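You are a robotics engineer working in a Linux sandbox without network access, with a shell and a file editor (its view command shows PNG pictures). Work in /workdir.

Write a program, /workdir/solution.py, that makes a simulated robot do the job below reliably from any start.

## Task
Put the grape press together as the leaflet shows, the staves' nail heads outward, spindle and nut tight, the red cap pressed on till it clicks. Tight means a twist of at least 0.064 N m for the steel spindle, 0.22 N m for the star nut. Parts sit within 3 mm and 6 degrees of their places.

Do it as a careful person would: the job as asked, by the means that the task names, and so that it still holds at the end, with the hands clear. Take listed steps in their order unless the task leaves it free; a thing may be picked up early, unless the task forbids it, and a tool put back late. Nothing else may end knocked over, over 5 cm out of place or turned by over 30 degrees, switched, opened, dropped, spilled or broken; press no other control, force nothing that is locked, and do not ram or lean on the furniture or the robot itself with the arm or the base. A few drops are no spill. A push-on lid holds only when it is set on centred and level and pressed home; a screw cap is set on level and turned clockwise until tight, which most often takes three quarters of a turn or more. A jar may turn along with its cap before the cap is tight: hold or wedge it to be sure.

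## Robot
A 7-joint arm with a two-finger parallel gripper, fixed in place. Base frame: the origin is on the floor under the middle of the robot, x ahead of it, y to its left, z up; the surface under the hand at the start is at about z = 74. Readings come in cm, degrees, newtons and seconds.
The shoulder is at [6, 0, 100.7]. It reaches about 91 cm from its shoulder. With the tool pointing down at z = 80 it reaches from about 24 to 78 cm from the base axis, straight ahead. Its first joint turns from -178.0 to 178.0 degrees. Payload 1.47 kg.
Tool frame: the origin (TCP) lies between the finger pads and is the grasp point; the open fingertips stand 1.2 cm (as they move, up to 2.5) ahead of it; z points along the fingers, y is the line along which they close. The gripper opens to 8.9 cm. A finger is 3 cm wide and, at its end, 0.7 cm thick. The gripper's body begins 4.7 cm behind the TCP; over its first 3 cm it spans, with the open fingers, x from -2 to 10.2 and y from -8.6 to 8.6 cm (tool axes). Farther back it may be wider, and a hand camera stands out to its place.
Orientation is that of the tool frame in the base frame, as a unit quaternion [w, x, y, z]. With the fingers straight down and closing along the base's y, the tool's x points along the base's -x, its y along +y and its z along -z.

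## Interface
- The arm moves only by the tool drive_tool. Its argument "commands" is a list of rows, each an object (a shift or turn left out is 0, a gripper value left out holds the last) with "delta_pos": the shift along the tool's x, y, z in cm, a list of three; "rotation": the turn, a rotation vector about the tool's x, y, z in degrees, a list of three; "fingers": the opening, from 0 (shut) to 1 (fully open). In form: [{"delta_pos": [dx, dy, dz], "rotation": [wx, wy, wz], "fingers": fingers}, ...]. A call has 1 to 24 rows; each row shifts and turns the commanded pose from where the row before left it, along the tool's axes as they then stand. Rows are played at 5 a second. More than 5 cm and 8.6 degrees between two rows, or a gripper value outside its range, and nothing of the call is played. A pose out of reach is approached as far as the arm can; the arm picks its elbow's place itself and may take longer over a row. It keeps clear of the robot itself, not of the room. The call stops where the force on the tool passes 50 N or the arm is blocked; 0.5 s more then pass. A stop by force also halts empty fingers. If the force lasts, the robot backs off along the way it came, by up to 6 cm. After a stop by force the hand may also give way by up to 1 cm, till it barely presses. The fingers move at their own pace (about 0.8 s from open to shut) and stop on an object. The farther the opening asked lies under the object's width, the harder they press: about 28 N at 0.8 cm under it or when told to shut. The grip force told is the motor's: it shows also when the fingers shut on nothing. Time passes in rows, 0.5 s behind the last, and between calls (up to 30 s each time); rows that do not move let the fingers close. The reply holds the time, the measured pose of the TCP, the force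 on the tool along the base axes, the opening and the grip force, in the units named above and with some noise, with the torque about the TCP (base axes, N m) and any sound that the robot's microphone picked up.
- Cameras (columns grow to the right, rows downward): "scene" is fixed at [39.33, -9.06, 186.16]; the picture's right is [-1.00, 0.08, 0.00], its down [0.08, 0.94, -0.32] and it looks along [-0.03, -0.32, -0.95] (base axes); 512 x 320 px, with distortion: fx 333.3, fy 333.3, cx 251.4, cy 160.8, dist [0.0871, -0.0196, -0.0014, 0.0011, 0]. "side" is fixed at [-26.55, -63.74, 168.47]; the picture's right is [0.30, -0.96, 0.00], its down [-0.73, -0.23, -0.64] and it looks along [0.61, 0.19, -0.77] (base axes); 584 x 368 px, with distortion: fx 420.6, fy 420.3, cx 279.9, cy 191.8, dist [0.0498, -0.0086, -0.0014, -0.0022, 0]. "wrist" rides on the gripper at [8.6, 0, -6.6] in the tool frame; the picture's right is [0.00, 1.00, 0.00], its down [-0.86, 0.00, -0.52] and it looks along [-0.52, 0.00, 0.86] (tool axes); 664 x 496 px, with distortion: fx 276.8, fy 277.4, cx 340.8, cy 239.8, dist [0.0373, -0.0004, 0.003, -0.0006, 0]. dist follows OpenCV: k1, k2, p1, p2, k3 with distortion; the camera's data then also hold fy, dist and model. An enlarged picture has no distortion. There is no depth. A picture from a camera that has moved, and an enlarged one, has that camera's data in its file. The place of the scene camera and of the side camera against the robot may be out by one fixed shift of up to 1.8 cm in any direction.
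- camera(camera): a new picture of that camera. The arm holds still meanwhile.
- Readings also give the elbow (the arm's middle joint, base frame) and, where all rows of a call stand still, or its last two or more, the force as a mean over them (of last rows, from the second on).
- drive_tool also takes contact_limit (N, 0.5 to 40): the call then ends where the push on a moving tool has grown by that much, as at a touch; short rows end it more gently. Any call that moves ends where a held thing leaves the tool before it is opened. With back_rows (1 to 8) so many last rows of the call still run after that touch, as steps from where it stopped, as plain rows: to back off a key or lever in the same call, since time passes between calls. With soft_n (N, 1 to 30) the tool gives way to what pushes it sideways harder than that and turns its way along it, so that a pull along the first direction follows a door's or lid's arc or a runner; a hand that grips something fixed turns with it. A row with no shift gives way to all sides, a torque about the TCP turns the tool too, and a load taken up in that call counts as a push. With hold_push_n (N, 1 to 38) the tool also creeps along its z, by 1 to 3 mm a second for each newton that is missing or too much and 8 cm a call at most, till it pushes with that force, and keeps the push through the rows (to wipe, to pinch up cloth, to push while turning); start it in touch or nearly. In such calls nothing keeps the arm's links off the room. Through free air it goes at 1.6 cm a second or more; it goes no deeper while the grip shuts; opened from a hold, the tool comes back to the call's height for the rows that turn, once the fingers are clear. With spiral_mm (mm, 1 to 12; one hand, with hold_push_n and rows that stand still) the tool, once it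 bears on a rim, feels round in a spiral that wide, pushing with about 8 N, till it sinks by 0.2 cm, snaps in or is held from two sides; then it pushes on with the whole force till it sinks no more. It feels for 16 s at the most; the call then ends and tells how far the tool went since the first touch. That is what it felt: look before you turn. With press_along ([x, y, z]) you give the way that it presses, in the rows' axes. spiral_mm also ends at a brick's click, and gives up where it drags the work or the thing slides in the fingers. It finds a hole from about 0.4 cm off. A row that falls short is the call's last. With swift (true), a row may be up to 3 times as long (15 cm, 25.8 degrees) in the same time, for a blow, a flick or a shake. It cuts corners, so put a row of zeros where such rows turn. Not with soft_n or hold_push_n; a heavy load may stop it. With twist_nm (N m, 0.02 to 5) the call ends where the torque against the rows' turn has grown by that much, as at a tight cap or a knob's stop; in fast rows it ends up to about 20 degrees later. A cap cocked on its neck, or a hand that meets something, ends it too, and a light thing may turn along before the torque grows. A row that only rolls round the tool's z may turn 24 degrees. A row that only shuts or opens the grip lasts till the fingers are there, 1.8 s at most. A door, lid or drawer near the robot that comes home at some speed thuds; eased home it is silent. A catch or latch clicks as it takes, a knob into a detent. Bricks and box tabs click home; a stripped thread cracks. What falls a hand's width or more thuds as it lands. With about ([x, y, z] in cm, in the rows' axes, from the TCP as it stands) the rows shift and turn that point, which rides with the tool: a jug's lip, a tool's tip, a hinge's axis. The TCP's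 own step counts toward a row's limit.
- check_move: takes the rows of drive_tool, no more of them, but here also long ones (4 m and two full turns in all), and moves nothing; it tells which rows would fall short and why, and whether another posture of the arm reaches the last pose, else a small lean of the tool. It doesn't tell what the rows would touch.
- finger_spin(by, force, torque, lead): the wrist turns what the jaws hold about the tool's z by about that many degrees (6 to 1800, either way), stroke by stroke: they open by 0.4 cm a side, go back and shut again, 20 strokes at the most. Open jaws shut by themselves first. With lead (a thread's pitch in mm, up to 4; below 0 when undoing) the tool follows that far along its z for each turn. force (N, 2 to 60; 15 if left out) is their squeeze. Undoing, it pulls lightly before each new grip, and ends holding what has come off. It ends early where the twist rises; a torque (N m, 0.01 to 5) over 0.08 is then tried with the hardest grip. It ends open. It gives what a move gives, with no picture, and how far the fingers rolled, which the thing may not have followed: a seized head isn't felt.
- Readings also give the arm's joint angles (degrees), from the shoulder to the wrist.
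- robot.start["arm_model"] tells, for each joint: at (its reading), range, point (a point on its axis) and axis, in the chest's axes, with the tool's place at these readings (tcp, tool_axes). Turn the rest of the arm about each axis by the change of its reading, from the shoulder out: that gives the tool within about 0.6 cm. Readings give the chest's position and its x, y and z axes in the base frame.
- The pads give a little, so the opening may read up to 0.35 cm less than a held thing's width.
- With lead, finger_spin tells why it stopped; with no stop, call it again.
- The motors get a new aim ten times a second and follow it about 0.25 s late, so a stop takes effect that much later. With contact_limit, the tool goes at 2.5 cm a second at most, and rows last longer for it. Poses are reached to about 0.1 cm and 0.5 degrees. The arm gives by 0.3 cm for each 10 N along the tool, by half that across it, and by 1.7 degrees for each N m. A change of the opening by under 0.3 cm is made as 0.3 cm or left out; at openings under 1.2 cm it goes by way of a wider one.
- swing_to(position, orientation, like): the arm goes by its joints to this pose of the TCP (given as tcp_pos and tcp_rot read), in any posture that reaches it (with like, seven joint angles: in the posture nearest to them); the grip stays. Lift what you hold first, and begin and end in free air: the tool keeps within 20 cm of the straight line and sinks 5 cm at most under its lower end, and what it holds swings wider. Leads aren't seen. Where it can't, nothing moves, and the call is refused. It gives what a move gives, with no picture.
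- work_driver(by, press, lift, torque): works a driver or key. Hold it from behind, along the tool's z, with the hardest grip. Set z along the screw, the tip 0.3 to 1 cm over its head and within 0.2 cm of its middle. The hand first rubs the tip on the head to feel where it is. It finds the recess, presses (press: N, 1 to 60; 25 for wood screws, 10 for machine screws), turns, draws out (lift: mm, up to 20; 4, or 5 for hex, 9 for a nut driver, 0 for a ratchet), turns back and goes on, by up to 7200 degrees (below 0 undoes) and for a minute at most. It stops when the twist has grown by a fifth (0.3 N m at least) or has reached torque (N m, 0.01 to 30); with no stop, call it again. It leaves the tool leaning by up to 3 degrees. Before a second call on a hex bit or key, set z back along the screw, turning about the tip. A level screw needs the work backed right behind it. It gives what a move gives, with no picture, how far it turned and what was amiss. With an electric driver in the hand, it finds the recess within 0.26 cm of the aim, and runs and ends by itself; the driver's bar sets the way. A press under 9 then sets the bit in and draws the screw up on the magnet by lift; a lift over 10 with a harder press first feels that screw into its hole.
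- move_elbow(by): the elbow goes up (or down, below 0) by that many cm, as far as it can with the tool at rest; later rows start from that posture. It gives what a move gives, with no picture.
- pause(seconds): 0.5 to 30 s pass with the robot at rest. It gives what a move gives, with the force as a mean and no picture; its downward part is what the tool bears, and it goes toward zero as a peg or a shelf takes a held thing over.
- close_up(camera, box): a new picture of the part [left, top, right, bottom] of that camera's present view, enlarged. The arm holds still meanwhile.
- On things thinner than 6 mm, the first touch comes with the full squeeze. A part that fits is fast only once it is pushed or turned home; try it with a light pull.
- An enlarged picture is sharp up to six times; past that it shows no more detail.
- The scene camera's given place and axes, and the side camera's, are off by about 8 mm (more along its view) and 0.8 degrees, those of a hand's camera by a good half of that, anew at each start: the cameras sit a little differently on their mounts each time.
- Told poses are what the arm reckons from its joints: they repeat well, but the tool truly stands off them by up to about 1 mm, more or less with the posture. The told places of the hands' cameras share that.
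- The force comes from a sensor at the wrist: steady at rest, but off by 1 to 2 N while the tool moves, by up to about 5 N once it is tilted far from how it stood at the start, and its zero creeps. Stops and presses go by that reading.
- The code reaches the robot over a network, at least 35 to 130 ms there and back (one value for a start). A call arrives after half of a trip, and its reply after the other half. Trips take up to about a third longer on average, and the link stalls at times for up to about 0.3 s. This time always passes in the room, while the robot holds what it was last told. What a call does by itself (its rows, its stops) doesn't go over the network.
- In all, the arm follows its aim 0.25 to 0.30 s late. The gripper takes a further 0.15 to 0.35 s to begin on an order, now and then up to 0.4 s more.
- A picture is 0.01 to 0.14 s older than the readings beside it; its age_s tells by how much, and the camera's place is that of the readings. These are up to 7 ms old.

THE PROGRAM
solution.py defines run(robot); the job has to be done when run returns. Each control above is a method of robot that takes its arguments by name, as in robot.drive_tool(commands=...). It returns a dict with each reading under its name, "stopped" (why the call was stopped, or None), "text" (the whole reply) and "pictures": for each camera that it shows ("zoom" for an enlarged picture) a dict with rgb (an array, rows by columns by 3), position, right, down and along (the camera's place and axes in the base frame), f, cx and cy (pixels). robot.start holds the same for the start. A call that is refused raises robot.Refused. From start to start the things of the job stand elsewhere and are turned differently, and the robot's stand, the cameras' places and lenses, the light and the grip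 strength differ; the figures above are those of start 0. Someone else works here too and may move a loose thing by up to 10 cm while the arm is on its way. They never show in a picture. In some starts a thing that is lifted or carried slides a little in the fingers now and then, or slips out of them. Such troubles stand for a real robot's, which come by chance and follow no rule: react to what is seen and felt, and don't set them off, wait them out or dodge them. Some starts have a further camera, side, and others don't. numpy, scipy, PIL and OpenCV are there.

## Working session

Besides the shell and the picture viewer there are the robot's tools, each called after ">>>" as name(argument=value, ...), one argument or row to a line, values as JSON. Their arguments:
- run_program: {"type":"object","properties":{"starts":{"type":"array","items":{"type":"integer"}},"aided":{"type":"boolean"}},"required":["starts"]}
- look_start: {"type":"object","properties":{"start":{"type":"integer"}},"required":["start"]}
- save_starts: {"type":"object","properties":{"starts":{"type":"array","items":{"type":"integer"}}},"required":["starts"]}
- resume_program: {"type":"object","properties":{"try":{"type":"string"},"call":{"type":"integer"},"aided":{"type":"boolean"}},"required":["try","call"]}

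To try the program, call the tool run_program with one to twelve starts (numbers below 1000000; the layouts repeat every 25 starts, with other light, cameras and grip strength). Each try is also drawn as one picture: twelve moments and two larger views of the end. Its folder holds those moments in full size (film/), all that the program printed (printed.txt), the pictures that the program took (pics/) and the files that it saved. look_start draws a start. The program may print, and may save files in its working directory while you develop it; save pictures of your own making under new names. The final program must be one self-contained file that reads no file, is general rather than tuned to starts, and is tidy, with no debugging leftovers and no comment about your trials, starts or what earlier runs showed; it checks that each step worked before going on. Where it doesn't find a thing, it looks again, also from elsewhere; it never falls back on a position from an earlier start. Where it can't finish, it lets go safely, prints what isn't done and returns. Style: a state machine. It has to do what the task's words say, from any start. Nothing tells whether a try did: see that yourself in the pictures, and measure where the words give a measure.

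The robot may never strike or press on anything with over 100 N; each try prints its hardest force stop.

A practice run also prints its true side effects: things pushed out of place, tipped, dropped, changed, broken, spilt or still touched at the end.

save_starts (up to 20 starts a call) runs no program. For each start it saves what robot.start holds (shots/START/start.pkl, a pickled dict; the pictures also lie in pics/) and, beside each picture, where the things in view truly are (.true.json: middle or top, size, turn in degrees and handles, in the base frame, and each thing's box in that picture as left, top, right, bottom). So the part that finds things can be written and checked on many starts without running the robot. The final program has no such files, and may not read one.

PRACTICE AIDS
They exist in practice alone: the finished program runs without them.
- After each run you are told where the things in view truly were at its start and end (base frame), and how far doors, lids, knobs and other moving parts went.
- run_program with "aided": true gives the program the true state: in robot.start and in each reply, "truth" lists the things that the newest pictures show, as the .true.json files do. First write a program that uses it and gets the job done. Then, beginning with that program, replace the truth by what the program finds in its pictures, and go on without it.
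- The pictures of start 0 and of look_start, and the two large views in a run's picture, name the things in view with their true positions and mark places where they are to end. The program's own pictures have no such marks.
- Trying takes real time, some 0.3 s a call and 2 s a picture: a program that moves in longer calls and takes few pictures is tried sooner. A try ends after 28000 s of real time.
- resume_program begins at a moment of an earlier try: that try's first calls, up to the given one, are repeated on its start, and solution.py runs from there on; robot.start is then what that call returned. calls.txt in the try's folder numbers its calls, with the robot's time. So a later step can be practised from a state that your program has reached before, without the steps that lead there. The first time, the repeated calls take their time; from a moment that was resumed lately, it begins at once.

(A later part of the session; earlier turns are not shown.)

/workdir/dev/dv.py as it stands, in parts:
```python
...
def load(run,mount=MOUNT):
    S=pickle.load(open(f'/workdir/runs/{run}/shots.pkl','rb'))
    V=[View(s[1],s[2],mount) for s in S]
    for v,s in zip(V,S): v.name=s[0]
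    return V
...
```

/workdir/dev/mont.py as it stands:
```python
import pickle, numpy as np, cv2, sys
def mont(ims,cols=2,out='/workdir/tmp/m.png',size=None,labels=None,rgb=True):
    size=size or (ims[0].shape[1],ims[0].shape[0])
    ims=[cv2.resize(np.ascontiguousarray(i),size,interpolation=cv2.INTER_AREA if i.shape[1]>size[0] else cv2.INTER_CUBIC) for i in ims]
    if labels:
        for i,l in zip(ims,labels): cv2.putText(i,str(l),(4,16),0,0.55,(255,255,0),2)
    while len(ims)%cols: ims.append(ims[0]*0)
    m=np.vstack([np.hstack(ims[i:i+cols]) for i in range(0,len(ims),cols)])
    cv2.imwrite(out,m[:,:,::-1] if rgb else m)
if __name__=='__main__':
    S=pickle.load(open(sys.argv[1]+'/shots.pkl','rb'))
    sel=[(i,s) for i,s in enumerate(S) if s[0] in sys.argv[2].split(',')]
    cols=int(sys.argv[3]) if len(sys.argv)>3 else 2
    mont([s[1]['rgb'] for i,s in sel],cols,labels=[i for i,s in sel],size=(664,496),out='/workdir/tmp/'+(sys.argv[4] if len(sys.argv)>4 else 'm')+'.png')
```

>>> run_program(
  starts=[0,1,2,3,4,5,6,7,8,9,10,11],
  aided=true,
)

```text
start 0: the program ran to its end; ended at 26 s after 14 calls; force stops 0; side effects: none; picture: runs/020_start0/film.png
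truly, at the start (base frame, cm): press pan middle [51.2, -43.7, 78.3], turned -134.0 degrees; oak stave middle [60.5, -13.8, 79.2], turned -135.0 degrees; oak stave middle [64.0, -17.3, 79.2], turned -135.0 degrees; oak stave middle [67.5, -20.9, 79.2], turned -135.0 degrees; oak stave middle [71.1, -24.4, 79.2], turned -135.0 degrees; oak stave middle [74.6, -27.9, 79.2], turned -135.0 degrees; oak stave middle [56.9, -17.3, 79.2], turned -135.0 degrees; oak stave middle [60.5, -20.9, 79.2], turned -135.0 degrees; oak stave middle [64.0, -24.4, 79.2], turned -135.0 degrees; oak stave middle [67.5, -27.9, 79.2], turned -135.0 degrees; oak stave middle [71.1, -31.5, 79.2], turned -135.0 degrees; drain grid middle [33.7, -68.9, 75.7], turned 89.0 degrees; iron hoop middle [42.9, -25.2, 74.7], turned -131.0 degrees; pressing board middle [27.0, -56.5, 78.0], turned -133.0 degrees; pressing board middle [22.4, -81.0, 78.0], turned -168.0 degrees; thrust plate middle [29.1, -39.1, 74.5], turned -119.0 degrees
truly, at the end (base frame, cm): press pan middle [51.2, -43.7, 78.3], turned -134.0 degrees; oak stave middle [60.5, -13.8, 79.2], turned -135.0 degrees; oak stave middle [64.0, -17.3, 79.2], turned -135.0 degrees; oak stave middle [67.5, -20.9, 79.2], turned -135.0 degrees; oak stave middle [71.1, -24.4, 79.2], turned -135.0 degrees; oak stave middle [74.6, -27.9, 79.2], turned -135.0 degrees; oak stave middle [56.9, -17.3, 79.2], turned -135.0 degrees; oak stave middle [60.5, -20.9, 79.2], turned -135.0 degrees; oak stave middle [64.0, -24.4, 79.2], turned -135.0 degrees; oak stave middle [67.5, -27.9, 79.2], turned -135.0 degrees; oak stave middle [71.1, -31.5, 79.2], turned -135.0 degrees; drain grid middle [33.7, -68.9, 75.7], turned 89.0 degrees; iron hoop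 middle [42.9, -25.2, 74.7], turned -131.0 degrees; pressing board middle [27.0, -56.5, 78.0], turned -133.0 degrees; pressing board middle [22.4, -81.0, 78.0], turned -168.0 degrees; thrust plate middle [29.1, -39.1, 74.5], turned -119.0 degrees
-56.9784390576598 [-39.57786822  63.07263424]
None [-42.  -9. -14. 113.  -4.  44.   2.] [[-57.  -9.   0. 114.  -0.  44.   0.]] 7.4
None [-55. -10. -28. 114.  -7.  45.   5.] [[-85.  -9.   0. 114.  -0.  44.   0.]] 10.0
None [-26.  -9.  -3. 114.  -1.  44.   0.] [[-29.  -9.   0. 114.  -0.  44.   0.]] 14.3
None [ -38.   18.   -2.   88.    0.   74. -100.] [[ -40.   19.   -0.   88.   -0.   74. -100.]] 18.2
None [-28.  10. -12. 117.   3.  41.  -2.] [[-40.  10.  -0. 116.  -0.  42.   0.]] 22.0
None [-21.  20. -23.  88.   8.  74.  95.] [[-40.  19.  -0.  88.  -0.  74. 100.]] 25.9
16.404659032821655

start 1: the program ran to its end; ended at 29 s after 14 calls; force stops 0; side effects: none; picture: runs/020_start1/film.png
truly, at the start (base frame, cm): press pan middle [58.0, 45.8, 78.3], turned -50.0 degrees; oak stave middle [20.7, 54.4, 79.2], turned -27.0 degrees; oak stave middle [23.0, 58.8, 79.2], turned -27.0 degrees; oak stave middle [25.3, 63.2, 79.2], turned -27.0 degrees; oak stave middle [27.6, 67.7, 79.2], turned -27.0 degrees; oak stave middle [29.9, 72.1, 79.2], turned -27.0 degrees; oak stave middle [25.1, 52.1, 79.2], turned -27.0 degrees; oak stave middle [27.4, 56.5, 79.2], turned -27.0 degrees; oak stave middle [29.7, 60.9, 79.2], turned -27.0 degrees; oak stave middle [32.0, 65.4, 79.2], turned -27.0 degrees; oak stave middle [34.3, 69.8, 79.2], turned -27.0 degrees; drain grid middle [81.8, 34.7, 75.7], turned -44.0 degrees; iron hoop middle [35.6, 39.4, 74.7], turned -48.0 degrees; pressing board middle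 [69.9, 19.9, 78.0], turned -34.0 degrees; pressing board middle [88.3, 19.7, 78.0], turned 31.0 degrees; thrust plate middle [49.7, 31.0, 74.5], turned -53.0 degrees
truly, at the end (base frame, cm): press pan middle [58.0, 45.8, 78.3], turned -50.0 degrees; oak stave middle [20.7, 54.4, 79.2], turned -27.0 degrees; oak stave middle [23.0, 58.8, 79.2], turned -27.0 degrees; oak stave middle [25.3, 63.2, 79.2], turned -27.0 degrees; oak stave middle [27.6, 67.7, 79.2], turned -27.0 degrees; oak stave middle [29.9, 72.1, 79.2], turned -27.0 degrees; oak stave middle [25.1, 52.1, 79.2], turned -27.0 degrees; oak stave middle [27.4, 56.5, 79.2], turned -27.0 degrees; oak stave middle [29.7, 60.9, 79.2], turned -27.0 degrees; oak stave middle [32.0, 65.4, 79.2], turned -27.0 degrees; oak stave middle [34.3, 69.8, 79.2], turned -27.0 degrees; drain grid middle [81.8, 34.7, 75.7], turned -44.0 degrees; iron hoop middle [35.6, 39.4, 74.7], turned -48.0 degrees; pressing board middle [69.9, 19.9, 78.0], turned -34.0 degrees; pressing board middle [88.3, 19.7, 78.0], turned 31.0 degrees; thrust plate middle [49.7, 31.0, 74.5], turned -53.0 degrees
38.641554733476376 [45.3912763  69.58995157]
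None [ 51.  -9. -11. 114.  -3.  44.   2.] [[ 39.  -9.   0. 114.  -0.  44.   0.]] 9.3
None [ 39. -10. -27. 114.  -7.  45.   5.] [[ 11.  -9.   0. 114.  -0.  44.   0.]] 12.1
None [ 67.  -9.  -1. 114.  -0.  44.   0.] [[ 67.  -9.   0. 114.  -0.  44.   0.]] 16.5
None [  54.   19.  -11.   88.    3.   74. -102.] [[  45.   19.   -0.   88.   -0.   74. -100.]] 20.5
None [ 62.  10. -18. 116.   5.  42.  -4.] [[ 45.  10.  -0. 116.  -0.  42.   0.]] 24.5
None [ 72.  22. -33.  87.  12.  75.  92.] [[ 45.  19.  -0.  88.  -0.  74. 100.]] 28.5
17.780948877334595

start 2: the program ran to its end; ended at 29 s after 14 calls; force stops 0; side effects: none; picture: runs/020_start2/film.png
truly, at the start (base frame, cm): press pan middle [68.0, 2.5, 78.3], turned -95.0 degrees; oak stave middle [47.5, 29.2, 79.2], turned -80.0 degrees; oak stave middle [52.4, 30.0, 79.2], turned -80.0 degrees; oak stave middle [57.4, 30.9, 79.2], turned -80.0 degrees; oak stave middle [62.3, 31.7, 79.2], turned -80.0 degrees; oak stave middle [67.2, 32.6, 79.2], turned -80.0 degrees; oak stave middle [48.3, 24.3, 79.2], turned -80.0 degrees; oak stave middle [53.3, 25.1, 79.2], turned -80.0 degrees; oak stave middle [58.2, 26.0, 79.2], turned -80.0 degrees; oak stave middle [63.1, 26.8, 79.2], turned -80.0 degrees; oak stave middle [68.1, 27.6, 79.2], turned -80.0 degrees; drain grid middle [72.2, -25.0, 75.7], turned -110.0 degrees; iron hoop middle [47.8, 4.9, 74.7], turned -87.0 degrees; pressing board middle [57.9, -21.1, 78.0], turned -89.0 degrees; pressing board middle [72.4, -41.7, 78.0], turned 128.0 degrees; thrust plate middle [50.4, -29.6, 74.5], turned 12.0 degrees
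truly, at the end (base frame, cm): press pan middle [68.0, 2.5, 78.3], turned -95.0 degrees; oak stave middle [47.5, 29.2, 79.2], turned -80.0 degrees; oak stave middle [52.4, 30.0, 79.2], turned -80.0 degrees; oak stave middle [57.4, 30.9, 79.2], turned -80.0 degrees; oak stave middle [62.3, 31.7, 79.2], turned -80.0 degrees; oak stave middle [67.2, 32.6, 79.2], turned -80.0 degrees; oak stave middle [48.3, 24.3, 79.2], turned -80.0 degrees; oak stave middle [53.3, 25.1, 79.2], turned -80.0 degrees; oak stave middle [58.2, 26.0, 79.2], turned -80.0 degrees; oak stave middle [63.1, 26.8, 79.2], turned -80.0 degrees; oak stave middle [68.1, 27.6, 79.2], turned -80.0 degrees; drain grid middle [72.2, -25.0, 75.7], turned -110.0 degrees; iron hoop middle [47.8, 4.9, 74.7], turned -87.0 degrees; pressing board middle [57.9, -21.1, 78.0], turned -89.0 degrees; pressing board middle [72.4, -41.7, 78.0], turned 128.0 degrees; thrust plate middle [50.4, -29.6, 74.5], turned 12.0 degrees
-11.276307428803523 [ 6.73537565 62.87097185]
None [ 19. -10. -28. 113.  -7.  45.   5.] [[-11.  -9.   0. 114.  -0.  44.   0.]] 10.1
None [  7. -12. -42. 113. -13.  45.   9.] [[-39.  -9.   0. 114.  -0.  44.   0.]] 12.8
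None [ 30.  -9. -13. 114.  -4.  44.   3.] [[ 17.  -9.   0. 114.  -0.  44.   0.]] 17.2
None [  23.   20.  -20.   88.    7.   74. -105.] [[   7.   19.   -0.   88.   -0.   74. -100.]] 21.2
None [ 37.  12. -32. 116.  10.  42.  -7.] [[  7.  10.  -0. 116.  -0.  42.   0.]] 25.2
None [ 42.  24. -45.  87.  18.  76.  89.] [[  7.  19.  -0.  88.  -0.  74. 100.]] 29.2
18.013643503189087

start 3: the program ran to its end; ended at 26 s after 14 calls; force stops 0; side effects: none; picture: runs/020_start3/film.png
truly, at the start (base frame, cm): press pan middle [49.7, 42.0, 78.3], turned -52.0 degrees; oak stave middle [19.3, 59.1, 79.2], turned -62.0 degrees; oak stave middle [23.7, 61.4, 79.2], turned -62.0 degrees; oak stave middle [28.1, 63.8, 79.2], turned -62.0 degrees; oak stave middle [32.5, 66.1, 79.2], turned -62.0 degrees; oak stave middle [36.9, 68.5, 79.2], turned -62.0 degrees; oak stave middle [21.6, 54.7, 79.2], turned -62.0 degrees; oak stave middle [26.0, 57.0, 79.2], turned -62.0 degrees; oak stave middle [30.4, 59.4, 79.2], turned -62.0 degrees; oak stave middle [34.8, 61.7, 79.2], turned -62.0 degrees; oak stave middle [39.3, 64.1, 79.2], turned -62.0 degrees; drain grid middle [73.5, 26.4, 75.7], turned -58.0 degrees; iron hoop middle [31.2, 30.3, 74.7], turned -37.0 degrees; pressing board middle [68.1, -0.4, 78.0], turned -28.0 degrees; pressing board middle [82.1, 15.0, 78.0], turned -152.0 degrees; thrust plate middle [61.6, 21.3, 74.5], turned 129.0 degrees
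truly, at the end (base frame, cm): press pan middle [49.7, 42.0, 78.3], turned -52.0 degrees; oak stave middle [19.3, 59.1, 79.2], turned -62.0 degrees; oak stave middle [23.7, 61.4, 79.2], turned -62.0 degrees; oak stave middle [28.1, 63.8, 79.2], turned -62.0 degrees; oak stave middle [32.5, 66.1, 79.2], turned -62.0 degrees; oak stave middle [36.9, 68.5, 79.2], turned -62.0 degrees; oak stave middle [21.6, 54.7, 79.2], turned -62.0 degrees; oak stave middle [26.0, 57.0, 79.2], turned -62.0 degrees; oak stave middle [30.4, 59.4, 79.2], turned -62.0 degrees; oak stave middle [34.8, 61.7, 79.2], turned -62.0 degrees; oak stave middle [39.3, 64.1, 79.2], turned -62.0 degrees; drain grid middle [73.5, 26.4, 75.7], turned -58.0 degrees; iron hoop middle [31.2, 30.3, 74.7], turned -37.0 degrees; pressing board middle [68.1, -0.4, 78.0], turned -28.0 degrees; pressing board middle [82.1, 15.0, 78.0], turned -152.0 degrees; thrust plate middle [61.6, 21.3, 74.5], turned 129.0 degrees
31.80629382682446 [48.41621356 61.31138346]
None [ 39.  -9.  -7. 114.  -1.  44.   1.] [[ 32.  -9.   0. 114.  -0.  44.  -0.]] 7.7
None [ 29. -10. -23. 114.  -6.  44.   4.] [[  4.  -9.   0. 114.  -0.  44.  -0.]] 10.3
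None [ 52.  -9.   7. 114.   1.  44.  -1.] [[ 60.  -9.   0. 114.  -0.  44.  -0.]] 14.6
None [  48.   19.    0.   87.   -0.   74. -100.] [[  48.   19.   -0.   88.   -0.   74. -100.]] 18.5
None [ 55.  10.  -7. 117.   2.  41.  -1.] [[ 48.  10.  -0. 116.  -0.  42.  -0.]] 22.4
None [ 64.  20. -19.  88.   6.  74.  96.] [[ 48.  19.  -0.  88.  -0.  74. 100.]] 26.2
16.319018840789795

start 4: the program ran to its end; ended at 26 s after 13 calls; force stops 0; side effects: none; picture: runs/020_start4/film.png
truly, at the start (base frame, cm): press pan middle [57.5, 6.4, 78.3], turned -94.0 degrees; oak stave middle [47.0, 41.0, 79.2], turned -80.0 degrees; oak stave middle [51.9, 41.9, 79.2], turned -80.0 degrees; oak stave middle [56.8, 42.8, 79.2], turned -80.0 degrees; oak stave middle [61.7, 43.7, 79.2], turned -80.0 degrees; oak stave middle [66.7, 44.6, 79.2], turned -80.0 degrees; oak stave middle [47.9, 36.1, 79.2], turned -80.0 degrees; oak stave middle [52.8, 37.0, 79.2], turned -80.0 degrees; oak stave middle [57.7, 37.9, 79.2], turned -80.0 degrees; oak stave middle [62.6, 38.8, 79.2], turned -80.0 degrees; oak stave middle [67.6, 39.7, 79.2], turned -80.0 degrees; drain grid middle [67.6, -23.6, 75.7], turned -87.0 degrees; iron hoop middle [38.2, 17.5, 74.7], turned -86.0 degrees; pressing board middle [54.7, -19.2, 78.0], turned -157.0 degrees; pressing board middle [56.0, -32.8, 78.0], turned -123.0 degrees; thrust plate middle [39.7, -1.6, 74.5], turned -75.0 degrees
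truly, at the end (base frame, cm): press pan middle [57.5, 6.4, 78.3], turned -94.0 degrees; oak stave middle [47.0, 41.0, 79.2], turned -80.0 degrees; oak stave middle [51.9, 41.9, 79.2], turned -80.0 degrees; oak stave middle [56.8, 42.8, 79.2], turned -80.0 degrees; oak stave middle [61.7, 43.7, 79.2], turned -80.0 degrees; oak stave middle [66.7, 44.6, 79.2], turned -80.0 degrees; oak stave middle [47.9, 36.1, 79.2], turned -80.0 degrees; oak stave middle [52.8, 37.0, 79.2], turned -80.0 degrees; oak stave middle [57.7, 37.9, 79.2], turned -80.0 degrees; oak stave middle [62.6, 38.8, 79.2], turned -80.0 degrees; oak stave middle [67.6, 39.7, 79.2], turned -80.0 degrees; drain grid middle [67.6, -23.6, 75.7], turned -87.0 degrees; iron hoop middle [38.2, 17.5, 74.7], turned -86.0 degrees; pressing board middle [54.7, -19.2, 78.0], turned -157.0 degrees; pressing board middle [56.0, -32.8, 78.0], turned -123.0 degrees; thrust plate middle [39.7, -1.6, 74.5], turned -75.0 degrees
9.165590479191787 [12.29926382 53.04937955]
None [ 23.  -9. -13. 113.  -3.  45.   2.] [[  9.  -9.   0. 114.  -0.  44.   0.]] 6.3
None [ 12. -10. -29. 114.  -8.  45.   6.] [[-19.  -9.   0. 114.  -0.  44.   0.]] 9.1
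None [ 36.  -9.   1. 114.  -0.  44.   0.] [[ 37.  -9.   0. 114.  -0.  44.   0.]] 13.6
None [  25.    5.  -14.  106.    1.   70. -101.] [[  12.    5.    0.  106.    0.   69. -100.]] 17.6
None [ 24.  -2. -12. 132.  -1.  39.   0.] [[ 12.  -2.   0. 132.   0.  39.   0.]] 21.6
None [ 23.   5. -11. 106.   1.  69.  99.] [[ 12.   5.   0. 106.   0.  69. 100.]] 25.6
15.938969373703003

start 5: the program ran to its end; ended at 25 s after 13 calls; force stops 0; side effects: none; picture: runs/020_start5/film.png
truly, at the start (base frame, cm): press pan middle [46.4, 49.7, 78.3], turned -44.0 degrees; oak stave middle [18.6, 57.7, 79.2], turned -45.0 degrees; oak stave middle [22.2, 61.3, 79.2], turned -45.0 degrees; oak stave middle [25.7, 64.8, 79.2], turned -45.0 degrees; oak stave middle [29.2, 68.3, 79.2], turned -45.0 degrees; oak stave middle [32.8, 71.9, 79.2], turned -45.0 degrees; oak stave middle [22.2, 54.2, 79.2], turned -45.0 degrees; oak stave middle [25.7, 57.7, 79.2], turned -45.0 degrees; oak stave middle [29.2, 61.3, 79.2], turned -45.0 degrees; oak stave middle [32.8, 64.8, 79.2], turned -45.0 degrees; oak stave middle [36.3, 68.4, 79.2], turned -45.0 degrees; drain grid middle [68.2, 30.5, 75.7], turned -111.0 degrees; iron hoop middle [28.7, 39.4, 74.7], turned -37.0 degrees; pressing board middle [61.1, 22.0, 78.0], turned -41.0 degrees; pressing board middle [71.9, 7.7, 78.0], turned -132.0 degrees; thrust plate middle [46.0, 28.3, 74.5], turned -65.0 degrees
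truly, at the end (base frame, cm): press pan middle [46.4, 49.7, 78.3], turned -44.0 degrees; oak stave middle [18.6, 57.7, 79.2], turned -45.0 degrees; oak stave middle [22.2, 61.3, 79.2], turned -45.0 degrees; oak stave middle [25.7, 64.8, 79.2], turned -45.0 degrees; oak stave middle [29.2, 68.3, 79.2], turned -45.0 degrees; oak stave middle [32.8, 71.9, 79.2], turned -45.0 degrees; oak stave middle [22.2, 54.2, 79.2], turned -45.0 degrees; oak stave middle [25.7, 57.7, 79.2], turned -45.0 degrees; oak stave middle [29.2, 61.3, 79.2], turned -45.0 degrees; oak stave middle [32.8, 64.8, 79.2], turned -45.0 degrees; oak stave middle [36.3, 68.4, 79.2], turned -45.0 degrees; drain grid middle [68.2, 30.5, 75.7], turned -111.0 degrees; iron hoop middle [28.7, 39.4, 74.7], turned -37.0 degrees; pressing board middle [61.1, 22.0, 78.0], turned -41.0 degrees; pressing board middle [71.9, 7.7, 78.0], turned -132.0 degrees; thrust plate middle [46.0, 28.3, 74.5], turned -65.0 degrees
46.411143383548776 [55.21887622 64.64315366]
None [ 37.  -9.   9. 114.   2.  44.  -2.] [[ 46.  -9.  -0. 114.   0.  44.  -0.]] 5.8
None [ 22.  -9.  -4. 114.  -1.  44.   0.] [[ 18.  -9.  -0. 114.   0.  44.  -0.]] 8.4
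None [ 52. -10.  20. 114.   5.  44.  -4.] [[ 74.  -9.  -0. 114.   0.  44.  -0.]] 12.9
None [ 42.  19.  16.  88.  -5.  74. -97.] [[  55.   19.    0.   88.    0.   74. -100.]] 16.7
None [ 49.  10.   7. 117.  -2.  42.   2.] [[ 55.  10.   0. 116.   0.  42.  -0.]] 20.6
None [60. 18. -6. 88.  2. 74. 99.] [[ 55.  19.   0.  88.   0.  74. 100.]] 24.4
16.05293369293213

start 6: the program ran to its end; ended at 26 s after 14 calls; force stops 0; side effects: none; picture: runs/020_start6/film.png
truly, at the start (base frame, cm): press pan middle [62.1, 0.9, 78.3], turned -87.0 degrees; oak stave middle [44.6, 30.2, 79.2], turned -90.0 degrees; oak stave middle [49.6, 30.2, 79.2], turned -90.0 degrees; oak stave middle [54.6, 30.3, 79.2], turned -90.0 degrees; oak stave middle [59.6, 30.3, 79.2], turned -90.0 degrees; oak stave middle [64.6, 30.3, 79.2], turned -90.0 degrees; oak stave middle [44.7, 25.2, 79.2], turned -90.0 degrees; oak stave middle [49.7, 25.2, 79.2], turned -90.0 degrees; oak stave middle [54.7, 25.3, 79.2], turned -90.0 degrees; oak stave middle [59.7, 25.3, 79.2], turned -90.0 degrees; oak stave middle [64.7, 25.3, 79.2], turned -90.0 degrees; drain grid middle [62.5, -23.9, 75.7], turned 112.0 degrees; iron hoop middle [40.2, 8.0, 74.7], turned -80.0 degrees; pressing board middle [43.8, -26.0, 78.0], turned -177.0 degrees; pressing board middle [59.5, -39.4, 78.0], turned 84.0 degrees; thrust plate middle [44.5, -16.1, 74.5], turned -79.0 degrees
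truly, at the end (base frame, cm): press pan middle [62.1, 0.9, 78.3], turned -87.0 degrees; oak stave middle [44.6, 30.2, 79.2], turned -90.0 degrees; oak stave middle [49.6, 30.2, 79.2], turned -90.0 degrees; oak stave middle [54.6, 30.3, 79.2], turned -90.0 degrees; oak stave middle [59.6, 30.3, 79.2], turned -90.0 degrees; oak stave middle [64.6, 30.3, 79.2], turned -90.0 degrees; oak stave middle [44.7, 25.2, 79.2], turned -90.0 degrees; oak stave middle [49.7, 25.2, 79.2], turned -90.0 degrees; oak stave middle [54.7, 25.3, 79.2], turned -90.0 degrees; oak stave middle [59.7, 25.3, 79.2], turned -90.0 degrees; oak stave middle [64.7, 25.3, 79.2], turned -90.0 degrees; drain grid middle [62.5, -23.9, 75.7], turned 112.0 degrees; iron hoop middle [40.2, 8.0, 74.7], turned -80.0 degrees; pressing board middle [43.8, -26.0, 78.0], turned -177.0 degrees; pressing board middle [59.5, -39.4, 78.0], turned 84.0 degrees; thrust plate middle [44.5, -16.1, 74.5], turned -79.0 degrees
-10.516356260146571 [ 5.92380702 56.13330455]
None [-12.  -9.   2. 114.   0.  44.  -0.] [[-11.  -9.  -0. 114.   0.  44.  -0.]] 7.4
None [-25.  -9. -12. 113.  -3.  44.   2.] [[-39.  -9.  -0. 114.   0.  44.  -0.]] 10.0
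None [  3.  -9.  14. 114.   3.  44.  -2.] [[ 17.  -9.  -0. 114.   0.  44.  -0.]] 14.4
None [ -1.  11.   8.  98.  -2.  71. -99.] [[   6.   11.    0.   98.    0.   71. -100.]] 18.3
None [  3.   3.   3. 125.  -0.  40.   0.] [[  6.   3.   0. 125.   0.  40.  -0.]] 22.1
None [  8.  11.  -2.  98.   0.  71. 100.] [[  6.  11.   0.  98.   0.  71. 100.]] 26.0
16.076610565185547

start 7: the program ran to its end; ended at 24 s after 13 calls; force stops 0; side effects: none; picture: runs/020_start7/film.png
truly, at the start (base frame, cm): press pan middle [60.2, -6.5, 78.3], turned -97.0 degrees; oak stave middle [40.3, 24.1, 79.2], turned -86.0 degrees; oak stave middle [45.3, 24.5, 79.2], turned -86.0 degrees; oak stave middle [50.3, 24.9, 79.2], turned -86.0 degrees; oak stave middle [55.3, 25.3, 79.2], turned -86.0 degrees; oak stave middle [60.3, 25.7, 79.2], turned -86.0 degrees; oak stave middle [40.7, 19.1, 79.2], turned -86.0 degrees; oak stave middle [45.7, 19.5, 79.2], turned -86.0 degrees; oak stave middle [50.7, 19.9, 79.2], turned -86.0 degrees; oak stave middle [55.7, 20.3, 79.2], turned -86.0 degrees; oak stave middle [60.6, 20.7, 79.2], turned -86.0 degrees; drain grid middle [59.9, -44.5, 75.7], turned 65.0 degrees; iron hoop middle [35.1, -3.5, 74.7], turned 1.0 degrees; pressing board middle [30.1, -38.2, 78.0], turned 40.0 degrees; pressing board middle [68.7, -31.3, 78.0], turned 23.0 degrees; thrust plate middle [36.1, -16.5, 74.5], turned 2.0 degrees
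truly, at the end (base frame, cm): press pan middle [60.2, -6.5, 78.3], turned -97.0 degrees; oak stave middle [40.3, 24.1, 79.2], turned -86.0 degrees; oak stave middle [45.3, 24.5, 79.2], turned -86.0 degrees; oak stave middle [50.3, 24.9, 79.2], turned -86.0 degrees; oak stave middle [55.3, 25.3, 79.2], turned -86.0 degrees; oak stave middle [60.3, 25.7, 79.2], turned -86.0 degrees; oak stave middle [40.7, 19.1, 79.2], turned -86.0 degrees; oak stave middle [45.7, 19.5, 79.2], turned -86.0 degrees; oak stave middle [50.7, 19.9, 79.2], turned -86.0 degrees; oak stave middle [55.7, 20.3, 79.2], turned -86.0 degrees; oak stave middle [60.6, 20.7, 79.2], turned -86.0 degrees; drain grid middle [59.9, -44.5, 75.7], turned 65.0 degrees; iron hoop middle [35.1, -3.5, 74.7], turned 1.0 degrees; pressing board middle [30.1, -38.2, 78.0], turned 40.0 degrees; pressing board middle [68.7, -31.3, 78.0], turned 23.0 degrees; thrust plate middle [36.1, -16.5, 74.5], turned 2.0 degrees
-13.88450949578943 [-1.71094902 54.81159629]
None [-18.  -9.   3. 113.   1.  44.  -0.] [[-14.  -9.  -0. 114.   0.  44.  -0.]] 6.0
None [-30.  -9. -11. 114.  -2.  44.   2.] [[-42.  -9.  -0. 114.   0.  44.  -0.]] 8.6
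None [ -2.  -9.  15. 114.   3.  44.  -2.] [[ 14.  -9.  -0. 114.   0.  44.  -0.]] 12.9
None [  -7.    8.    6.  102.   -1.   70. -100.] [[  -2.    8.   -0.  102.   -0.   70. -100.]] 16.7
None [ -4.   1.   3. 128.  -0.  39.   0.] [[ -2.   1.  -0. 128.  -0.  39.  -0.]] 20.6
None [ -1.   8.  -1. 102.   0.  70. 100.] [[ -2.   8.  -0. 102.  -0.  70. 100.]] 24.4
15.797582626342773

start 8: the program ran to its end; ended at 27 s after 14 calls; force stops 0; side effects: none; picture: runs/020_start8/film.png
truly, at the start (base frame, cm): press pan middle [68.7, 1.3, 78.3], turned -91.0 degrees; oak stave middle [47.1, 28.5, 79.2], turned -92.0 degrees; oak stave middle [52.1, 28.3, 79.2], turned -92.0 degrees; oak stave middle [57.1, 28.1, 79.2], turned -92.0 degrees; oak stave middle [62.1, 28.0, 79.2], turned -92.0 degrees; oak stave middle [67.1, 27.8, 79.2], turned -92.0 degrees; oak stave middle [46.9, 23.5, 79.2], turned -92.0 degrees; oak stave middle [51.9, 23.3, 79.2], turned -92.0 degrees; oak stave middle [56.9, 23.1, 79.2], turned -92.0 degrees; oak stave middle [61.9, 23.0, 79.2], turned -92.0 degrees; oak stave middle [66.9, 22.8, 79.2], turned -92.0 degrees; drain grid middle [74.6, -34.1, 75.7], turned -86.0 degrees; iron hoop middle [48.5, 8.0, 74.7], turned -83.0 degrees; pressing board middle [49.2, -28.8, 78.0], turned 13.0 degrees; pressing board middle [60.4, -43.4, 78.0], turned 91.0 degrees; thrust plate middle [53.1, -9.4, 74.5], turned -111.0 degrees
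truly, at the end (base frame, cm): press pan middle [68.7, 1.3, 78.3], turned -91.0 degrees; oak stave middle [47.1, 28.5, 79.2], turned -92.0 degrees; oak stave middle [52.1, 28.3, 79.2], turned -92.0 degrees; oak stave middle [57.1, 28.1, 79.2], turned -92.0 degrees; oak stave middle [62.1, 28.0, 79.2], turned -92.0 degrees; oak stave middle [67.1, 27.8, 79.2], turned -92.0 degrees; oak stave middle [46.9, 23.5, 79.2], turned -92.0 degrees; oak stave middle [51.9, 23.3, 79.2], turned -92.0 degrees; oak stave middle [56.9, 23.1, 79.2], turned -92.0 degrees; oak stave middle [61.9, 23.0, 79.2], turned -92.0 degrees; oak stave middle [66.9, 22.8, 79.2], turned -92.0 degrees; drain grid middle [74.6, -34.1, 75.7], turned -86.0 degrees; iron hoop middle [48.5, 8.0, 74.7], turned -83.0 degrees; pressing board middle [49.2, -28.8, 78.0], turned 13.0 degrees; pressing board middle [60.4, -43.4, 78.0], turned 91.0 degrees; thrust plate middle [53.1, -9.4, 74.5], turned -111.0 degrees
-7.008210128881112 [ 5.64110525 63.09105822]
None [ 46. -14. -48. 113. -16.  46.  11.] [[ -7.  -9.  -0. 114.   0.  44.  -0.]] 7.6
None [ 31. -18. -58. 112. -24.  48.  16.] [[-35.  -9.  -0. 114.   0.  44.  -0.]] 10.4
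None [ 61. -11. -37. 113. -11.  45.   8.] [[ 21.  -9.  -0. 114.   0.  44.  -0.]] 14.8
None [  39.   24.  -42.   87.   16.   76. -110.] [[   6.   19.   -0.   88.   -0.   74. -100.]] 18.9
None [ 64.  20. -62. 115.  26.  45. -18.] [[  6.  10.   0. 116.   0.  42.  -0.]] 22.9
None [ 57.  40. -74.  85.  38.  84.  77.] [[  6.  19.  -0.  88.  -0.  74. 100.]] 27.0
16.702125310897827

start 9: the program ran to its end; ended at 26 s after 14 calls; force stops 0; side effects: none; picture: runs/020_start9/film.png
truly, at the start (base frame, cm): press pan middle [39.5, 47.7, 78.3], turned -44.0 degrees; oak stave middle [8.6, 60.7, 79.2], turned -47.0 degrees; oak stave middle [12.3, 64.1, 79.2], turned -47.0 degrees; oak stave middle [15.9, 67.5, 79.2], turned -47.0 degrees; oak stave middle [19.6, 71.0, 79.2], turned -47.0 degrees; oak stave middle [23.2, 74.4, 79.2], turned -47.0 degrees; oak stave middle [12.0, 57.1, 79.2], turned -47.0 degrees; oak stave middle [15.7, 60.5, 79.2], turned -47.0 degrees; oak stave middle [19.3, 63.9, 79.2], turned -47.0 degrees; oak stave middle [23.0, 67.3, 79.2], turned -47.0 degrees; oak stave middle [26.6, 70.7, 79.2], turned -47.0 degrees; drain grid middle [65.0, 31.1, 75.7], turned -50.0 degrees; iron hoop middle [21.3, 39.0, 74.7], turned -41.0 degrees; pressing board middle [55.7, 25.5, 78.0], turned -41.0 degrees; pressing board middle [75.1, 20.1, 78.0], turned -1.0 degrees; thrust plate middle [35.1, 20.0, 74.5], turned 166.0 degrees
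truly, at the end (base frame, cm): press pan middle [39.5, 47.7, 78.3], turned -44.0 degrees; oak stave middle [8.6, 60.7, 79.2], turned -47.0 degrees; oak stave middle [12.3, 64.1, 79.2], turned -47.0 degrees; oak stave middle [15.9, 67.5, 79.2], turned -47.0 degrees; oak stave middle [19.6, 71.0, 79.2], turned -47.0 degrees; oak stave middle [23.2, 74.4, 79.2], turned -47.0 degrees; oak stave middle [12.0, 57.1, 79.2], turned -47.0 degrees; oak stave middle [15.7, 60.5, 79.2], turned -47.0 degrees; oak stave middle [19.3, 63.9, 79.2], turned -47.0 degrees; oak stave middle [23.0, 67.3, 79.2], turned -47.0 degrees; oak stave middle [26.6, 70.7, 79.2], turned -47.0 degrees; drain grid middle [65.0, 31.1, 75.7], turned -50.0 degrees; iron hoop middle [21.3, 39.0, 74.7], turned -41.0 degrees; pressing board middle [55.7, 25.5, 78.0], turned -41.0 degrees; pressing board middle [75.1, 20.1, 78.0], turned -1.0 degrees; thrust plate middle [35.1, 20.0, 74.5], turned 166.0 degrees
51.22850426541838 [59.6137624  59.24013583]
None [ 56.  -9.  -4. 114.  -1.  44.   1.] [[ 51.  -9.  -0. 114.   0.  44.  -0.]] 7.3
None [ 45.  -9. -20. 114.  -5.  44.   3.] [[ 23.  -9.  -0. 114.   0.  44.  -0.]] 10.1
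None [ 72.  -9.   6. 113.   1.  45.  -1.] [[ 79.  -9.  -0. 114.   0.  44.  -0.]] 14.4
None [  59.   17.    1.   90.   -0.   73. -100.] [[  60.   17.   -0.   90.   -0.   73. -100.]] 18.4
None [ 70.   9. -11. 118.   3.  41.  -2.] [[ 60.   9.   0. 118.   0.  41.  -0.]] 22.3
None [ 77.  18. -21.  90.   7.  74.  95.] [[ 60.  17.   0.  90.   0.  73. 100.]] 26.3
16.626872062683105

start 10: the program ran to its end; ended at 25 s after 13 calls; force stops 0; side effects: none; picture: runs/020_start10/film.png
truly, at the start (base frame, cm): press pan middle [45.1, 54.4, 78.3], turned -41.0 degrees; oak stave middle [13.8, 60.5, 79.2], turned -45.0 degrees; oak stave middle [17.3, 64.0, 79.2], turned -45.0 degrees; oak stave middle [20.9, 67.5, 79.2], turned -45.0 degrees; oak stave middle [24.4, 71.1, 79.2], turned -45.0 degrees; oak stave middle [27.9, 74.6, 79.2], turned -45.0 degrees; oak stave middle [17.3, 56.9, 79.2], turned -45.0 degrees; oak stave middle [20.9, 60.5, 79.2], turned -45.0 degrees; oak stave middle [24.4, 64.0, 79.2], turned -45.0 degrees; oak stave middle [27.9, 67.5, 79.2], turned -45.0 degrees; oak stave middle [31.5, 71.1, 79.2], turned -45.0 degrees; drain grid middle [65.1, 37.5, 75.7], turned -18.0 degrees; iron hoop middle [25.2, 42.9, 74.7], turned -41.0 degrees; pressing board middle [58.4, 25.3, 78.0], turned -176.0 degrees; pressing board middle [71.6, 14.3, 78.0], turned -140.0 degrees; thrust plate middle [40.9, 16.7, 74.5], turned -30.0 degrees
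truly, at the end (base frame, cm): press pan middle [45.1, 54.4, 78.3], turned -41.0 degrees; oak stave middle [13.8, 60.5, 79.2], turned -45.0 degrees; oak stave middle [17.3, 64.0, 79.2], turned -45.0 degrees; oak stave middle [20.9, 67.5, 79.2], turned -45.0 degrees; oak stave middle [24.4, 71.1, 79.2], turned -45.0 degrees; oak stave middle [27.9, 74.6, 79.2], turned -45.0 degrees; oak stave middle [17.3, 56.9, 79.2], turned -45.0 degrees; oak stave middle [20.9, 60.5, 79.2], turned -45.0 degrees; oak stave middle [24.4, 64.0, 79.2], turned -45.0 degrees; oak stave middle [27.9, 67.5, 79.2], turned -45.0 degrees; oak stave middle [31.5, 71.1, 79.2], turned -45.0 degrees; drain grid middle [65.1, 37.5, 75.7], turned -18.0 degrees; iron hoop middle [25.2, 42.9, 74.7], turned -41.0 degrees; pressing board middle [58.4, 25.3, 78.0], turned -176.0 degrees; pressing board middle [71.6, 14.3, 78.0], turned -140.0 degrees; thrust plate middle [40.9, 16.7, 74.5], turned -30.0 degrees
49.047774006617104 [58.44537816 67.61163284]
None [ 40.  -9.   9. 113.   2.  44.  -1.] [[ 49.  -9.   0. 114.  -0.  44.   0.]] 5.8
None [ 25.  -9.  -4. 113.  -1.  44.   1.] [[ 21.  -9.   0. 114.  -0.  44.   0.]] 8.5
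None [ 55. -10.  20. 114.   5.  44.  -4.] [[ 77.  -9.   0. 114.  -0.  44.   0.]] 12.8
None [ 45.  19.  16.  88.  -6.  74. -96.] [[  58.   19.   -0.   88.   -0.   74. -100.]] 16.7
None [ 51.  10.   7. 116.  -2.  42.   2.] [[ 58.  10.  -0. 116.  -0.  42.   0.]] 20.6
None [62. 19. -5. 88.  2. 74. 99.] [[ 58.  19.  -0.  88.  -0.  74. 100.]] 24.5
15.592293977737427

start 11: the program ran to its end; ended at 29 s after 14 calls; force stops 0; side effects: none; picture: runs/020_start11/film.png
truly, at the start (base frame, cm): press pan middle [57.5, 33.3, 78.3], turned -43.0 degrees; oak stave middle [27.0, 48.6, 79.2], turned -34.0 degrees; oak stave middle [29.8, 52.8, 79.2], turned -34.0 degrees; oak stave middle [32.6, 56.9, 79.2], turned -34.0 degrees; oak stave middle [35.3, 61.1, 79.2], turned -34.0 degrees; oak stave middle [38.1, 65.2, 79.2], turned -34.0 degrees; oak stave middle [31.1, 45.8, 79.2], turned -34.0 degrees; oak stave middle [33.9, 50.0, 79.2], turned -34.0 degrees; oak stave middle [36.7, 54.1, 79.2], turned -34.0 degrees; oak stave middle [39.5, 58.3, 79.2], turned -34.0 degrees; oak stave middle [42.3, 62.4, 79.2], turned -34.0 degrees; drain grid middle [75.6, 20.6, 75.7], turned -48.0 degrees; iron hoop middle [34.8, 25.2, 74.7], turned -43.0 degrees; pressing board middle [67.5, 11.2, 78.0], turned -54.0 degrees; pressing board middle [84.7, 10.0, 78.0], turned 71.0 degrees; thrust plate middle [46.7, 15.5, 74.5], turned -87.0 degrees
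truly, at the end (base frame, cm): press pan middle [57.5, 33.3, 78.3], turned -43.0 degrees; oak stave middle [27.0, 48.6, 79.2], turned -34.0 degrees; oak stave middle [29.8, 52.8, 79.2], turned -34.0 degrees; oak stave middle [32.6, 56.9, 79.2], turned -34.0 degrees; oak stave middle [35.3, 61.1, 79.2], turned -34.0 degrees; oak stave middle [38.1, 65.2, 79.2], turned -34.0 degrees; oak stave middle [31.1, 45.8, 79.2], turned -34.0 degrees; oak stave middle [33.9, 50.0, 79.2], turned -34.0 degrees; oak stave middle [36.7, 54.1, 79.2], turned -34.0 degrees; oak stave middle [39.5, 58.3, 79.2], turned -34.0 degrees; oak stave middle [42.3, 62.4, 79.2], turned -34.0 degrees; drain grid middle [75.6, 20.6, 75.7], turned -48.0 degrees; iron hoop middle [34.8, 25.2, 74.7], turned -43.0 degrees; pressing board middle [67.5, 11.2, 78.0], turned -54.0 degrees; pressing board middle [84.7, 10.0, 78.0], turned 71.0 degrees; thrust plate middle [46.7, 15.5, 74.5], turned -87.0 degrees
24.17047754642862 [37.39502474 60.29998127]
None [ 32.  -9.  -7. 113.  -2.  44.   1.] [[ 24.  -9.   0. 114.  -0.  44.   0.]] 9.8
None [ 22. -10. -24. 114.  -6.  45.   4.] [[ -4.  -9.   0. 114.  -0.  44.   0.]] 12.7
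None [ 46.  -9.   6. 113.   1.  45.  -1.] [[ 52.  -9.   0. 114.  -0.  44.   0.]] 17.0
None [  39.   19.   -2.   87.    1.   74. -101.] [[  37.   19.   -0.   88.   -0.   74. -100.]] 20.9
None [ 47.  10. -10. 116.   3.  42.  -2.] [[ 37.  10.  -0. 116.  -0.  42.   0.]] 24.9
None [ 55.  20. -22.  87.   7.  74.  95.] [[ 37.  19.  -0.  88.  -0.  74. 100.]] 28.7
17.809350728988647
```

```bash
cd /workdir/dev; cat > t4.py <<'E'
from dv import *
ims=[]
for s in (0,1,8,11):
    V=load(f'020_start{s}'); ims+=[v.rgb for v in V[:3]]
mont(ims,3,size=(560,418))
E
python3 t4.py
```

```text
(no output)
```

View /workdir/tmp/m.png

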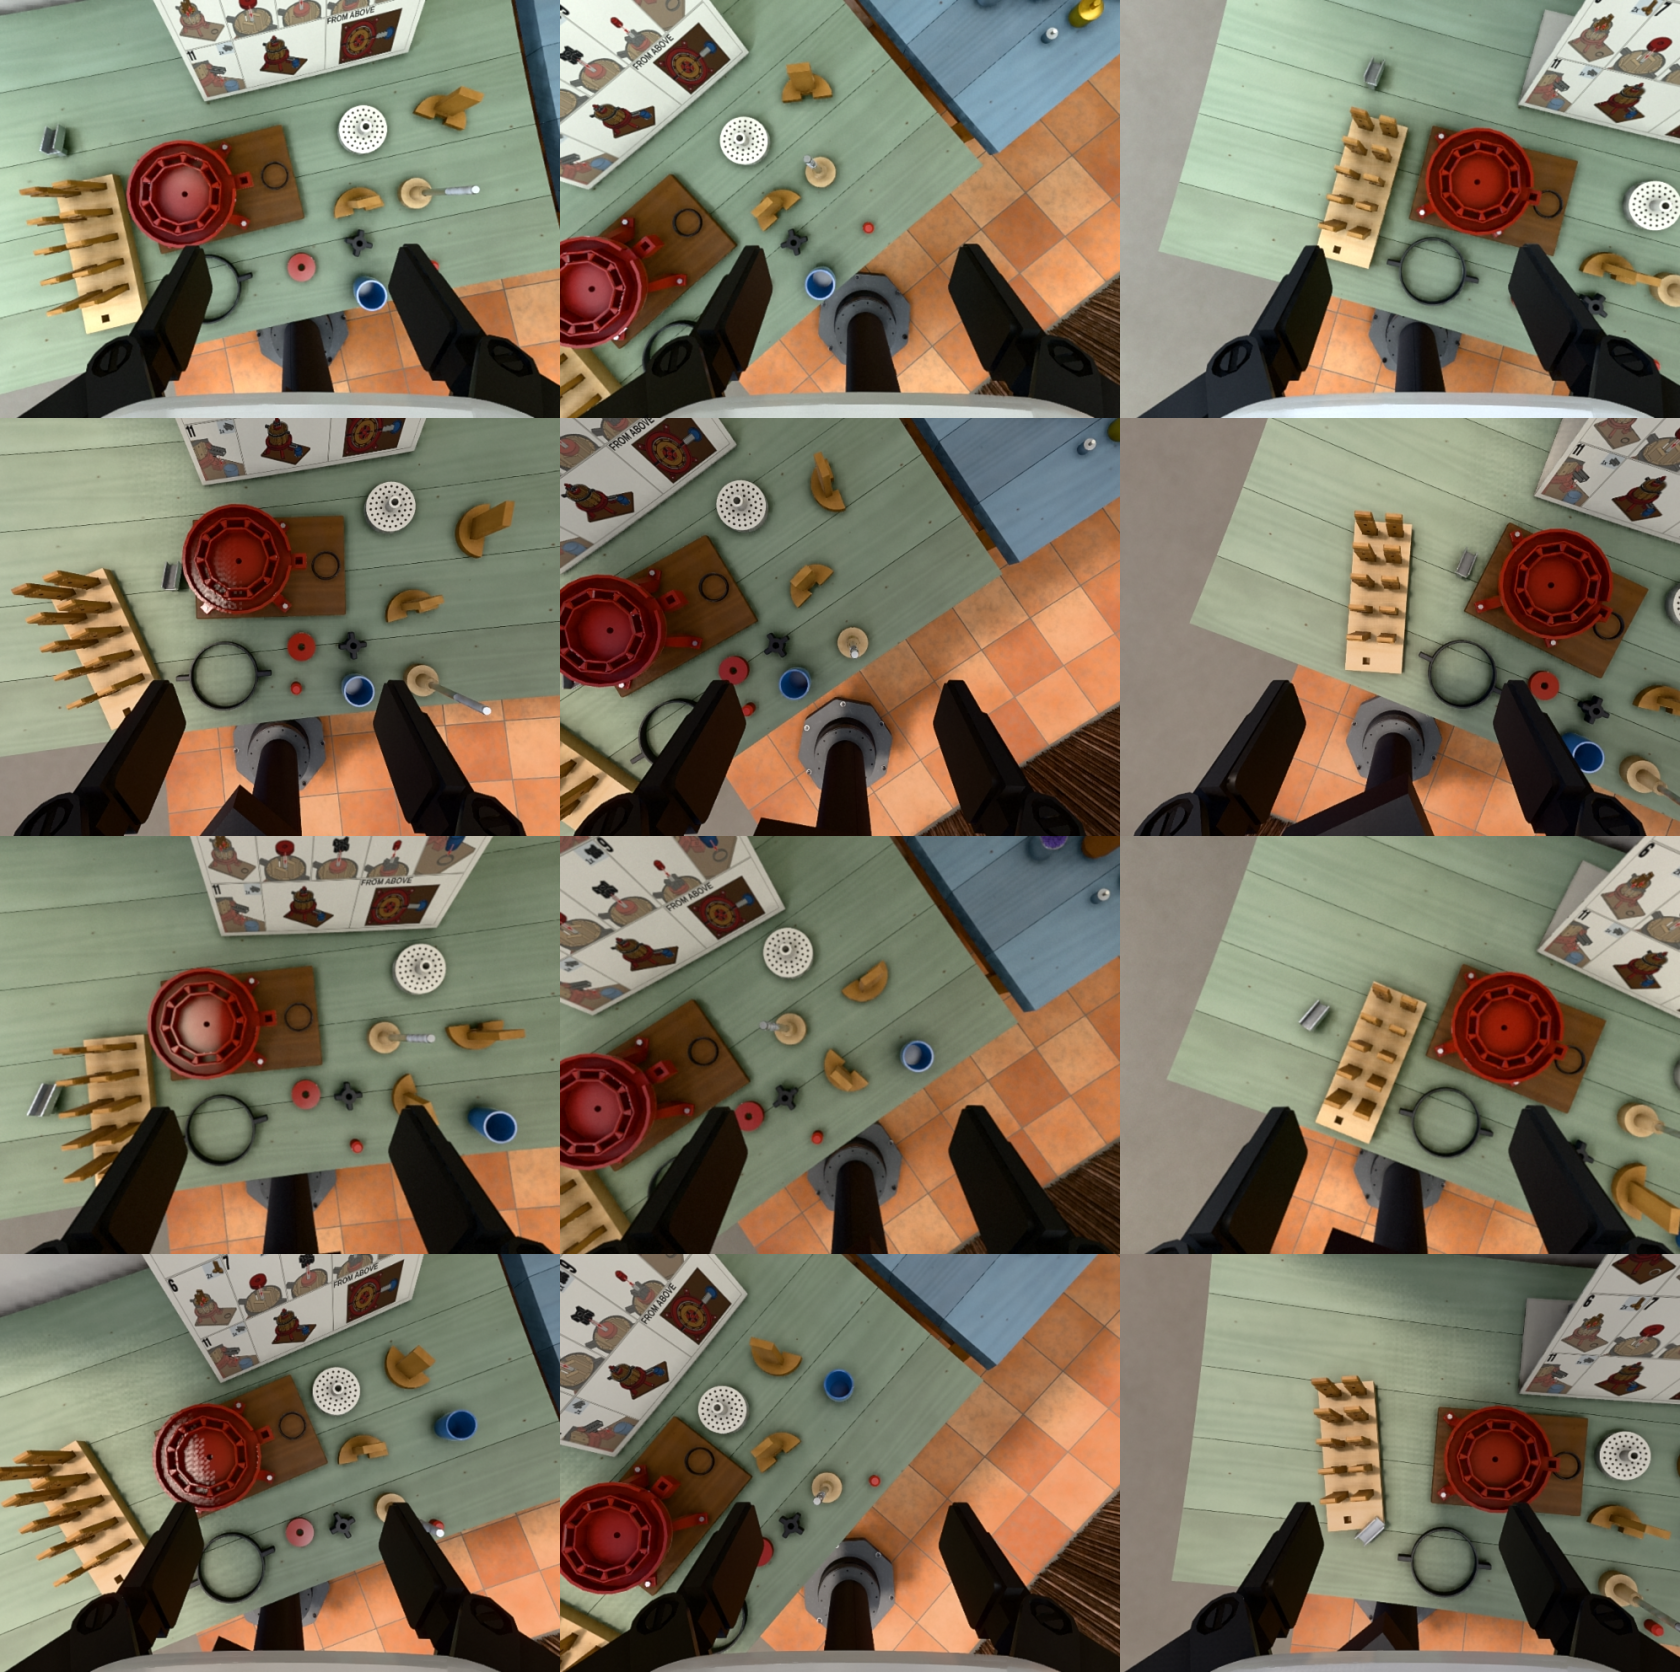

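```bash
cd /workdir/dev; cat > t4.py <<'E'
from dv import *
ims=[]
for s in (2,3,4,5,6,7,9,10):
    V=load(f'020_start{s}'); ims+=[v.rgb[40:440] for v in V[1:3]][::-1]
mont(ims,4,size=(480,290))
E
python3 t4.py
```

```text
(no output)
```

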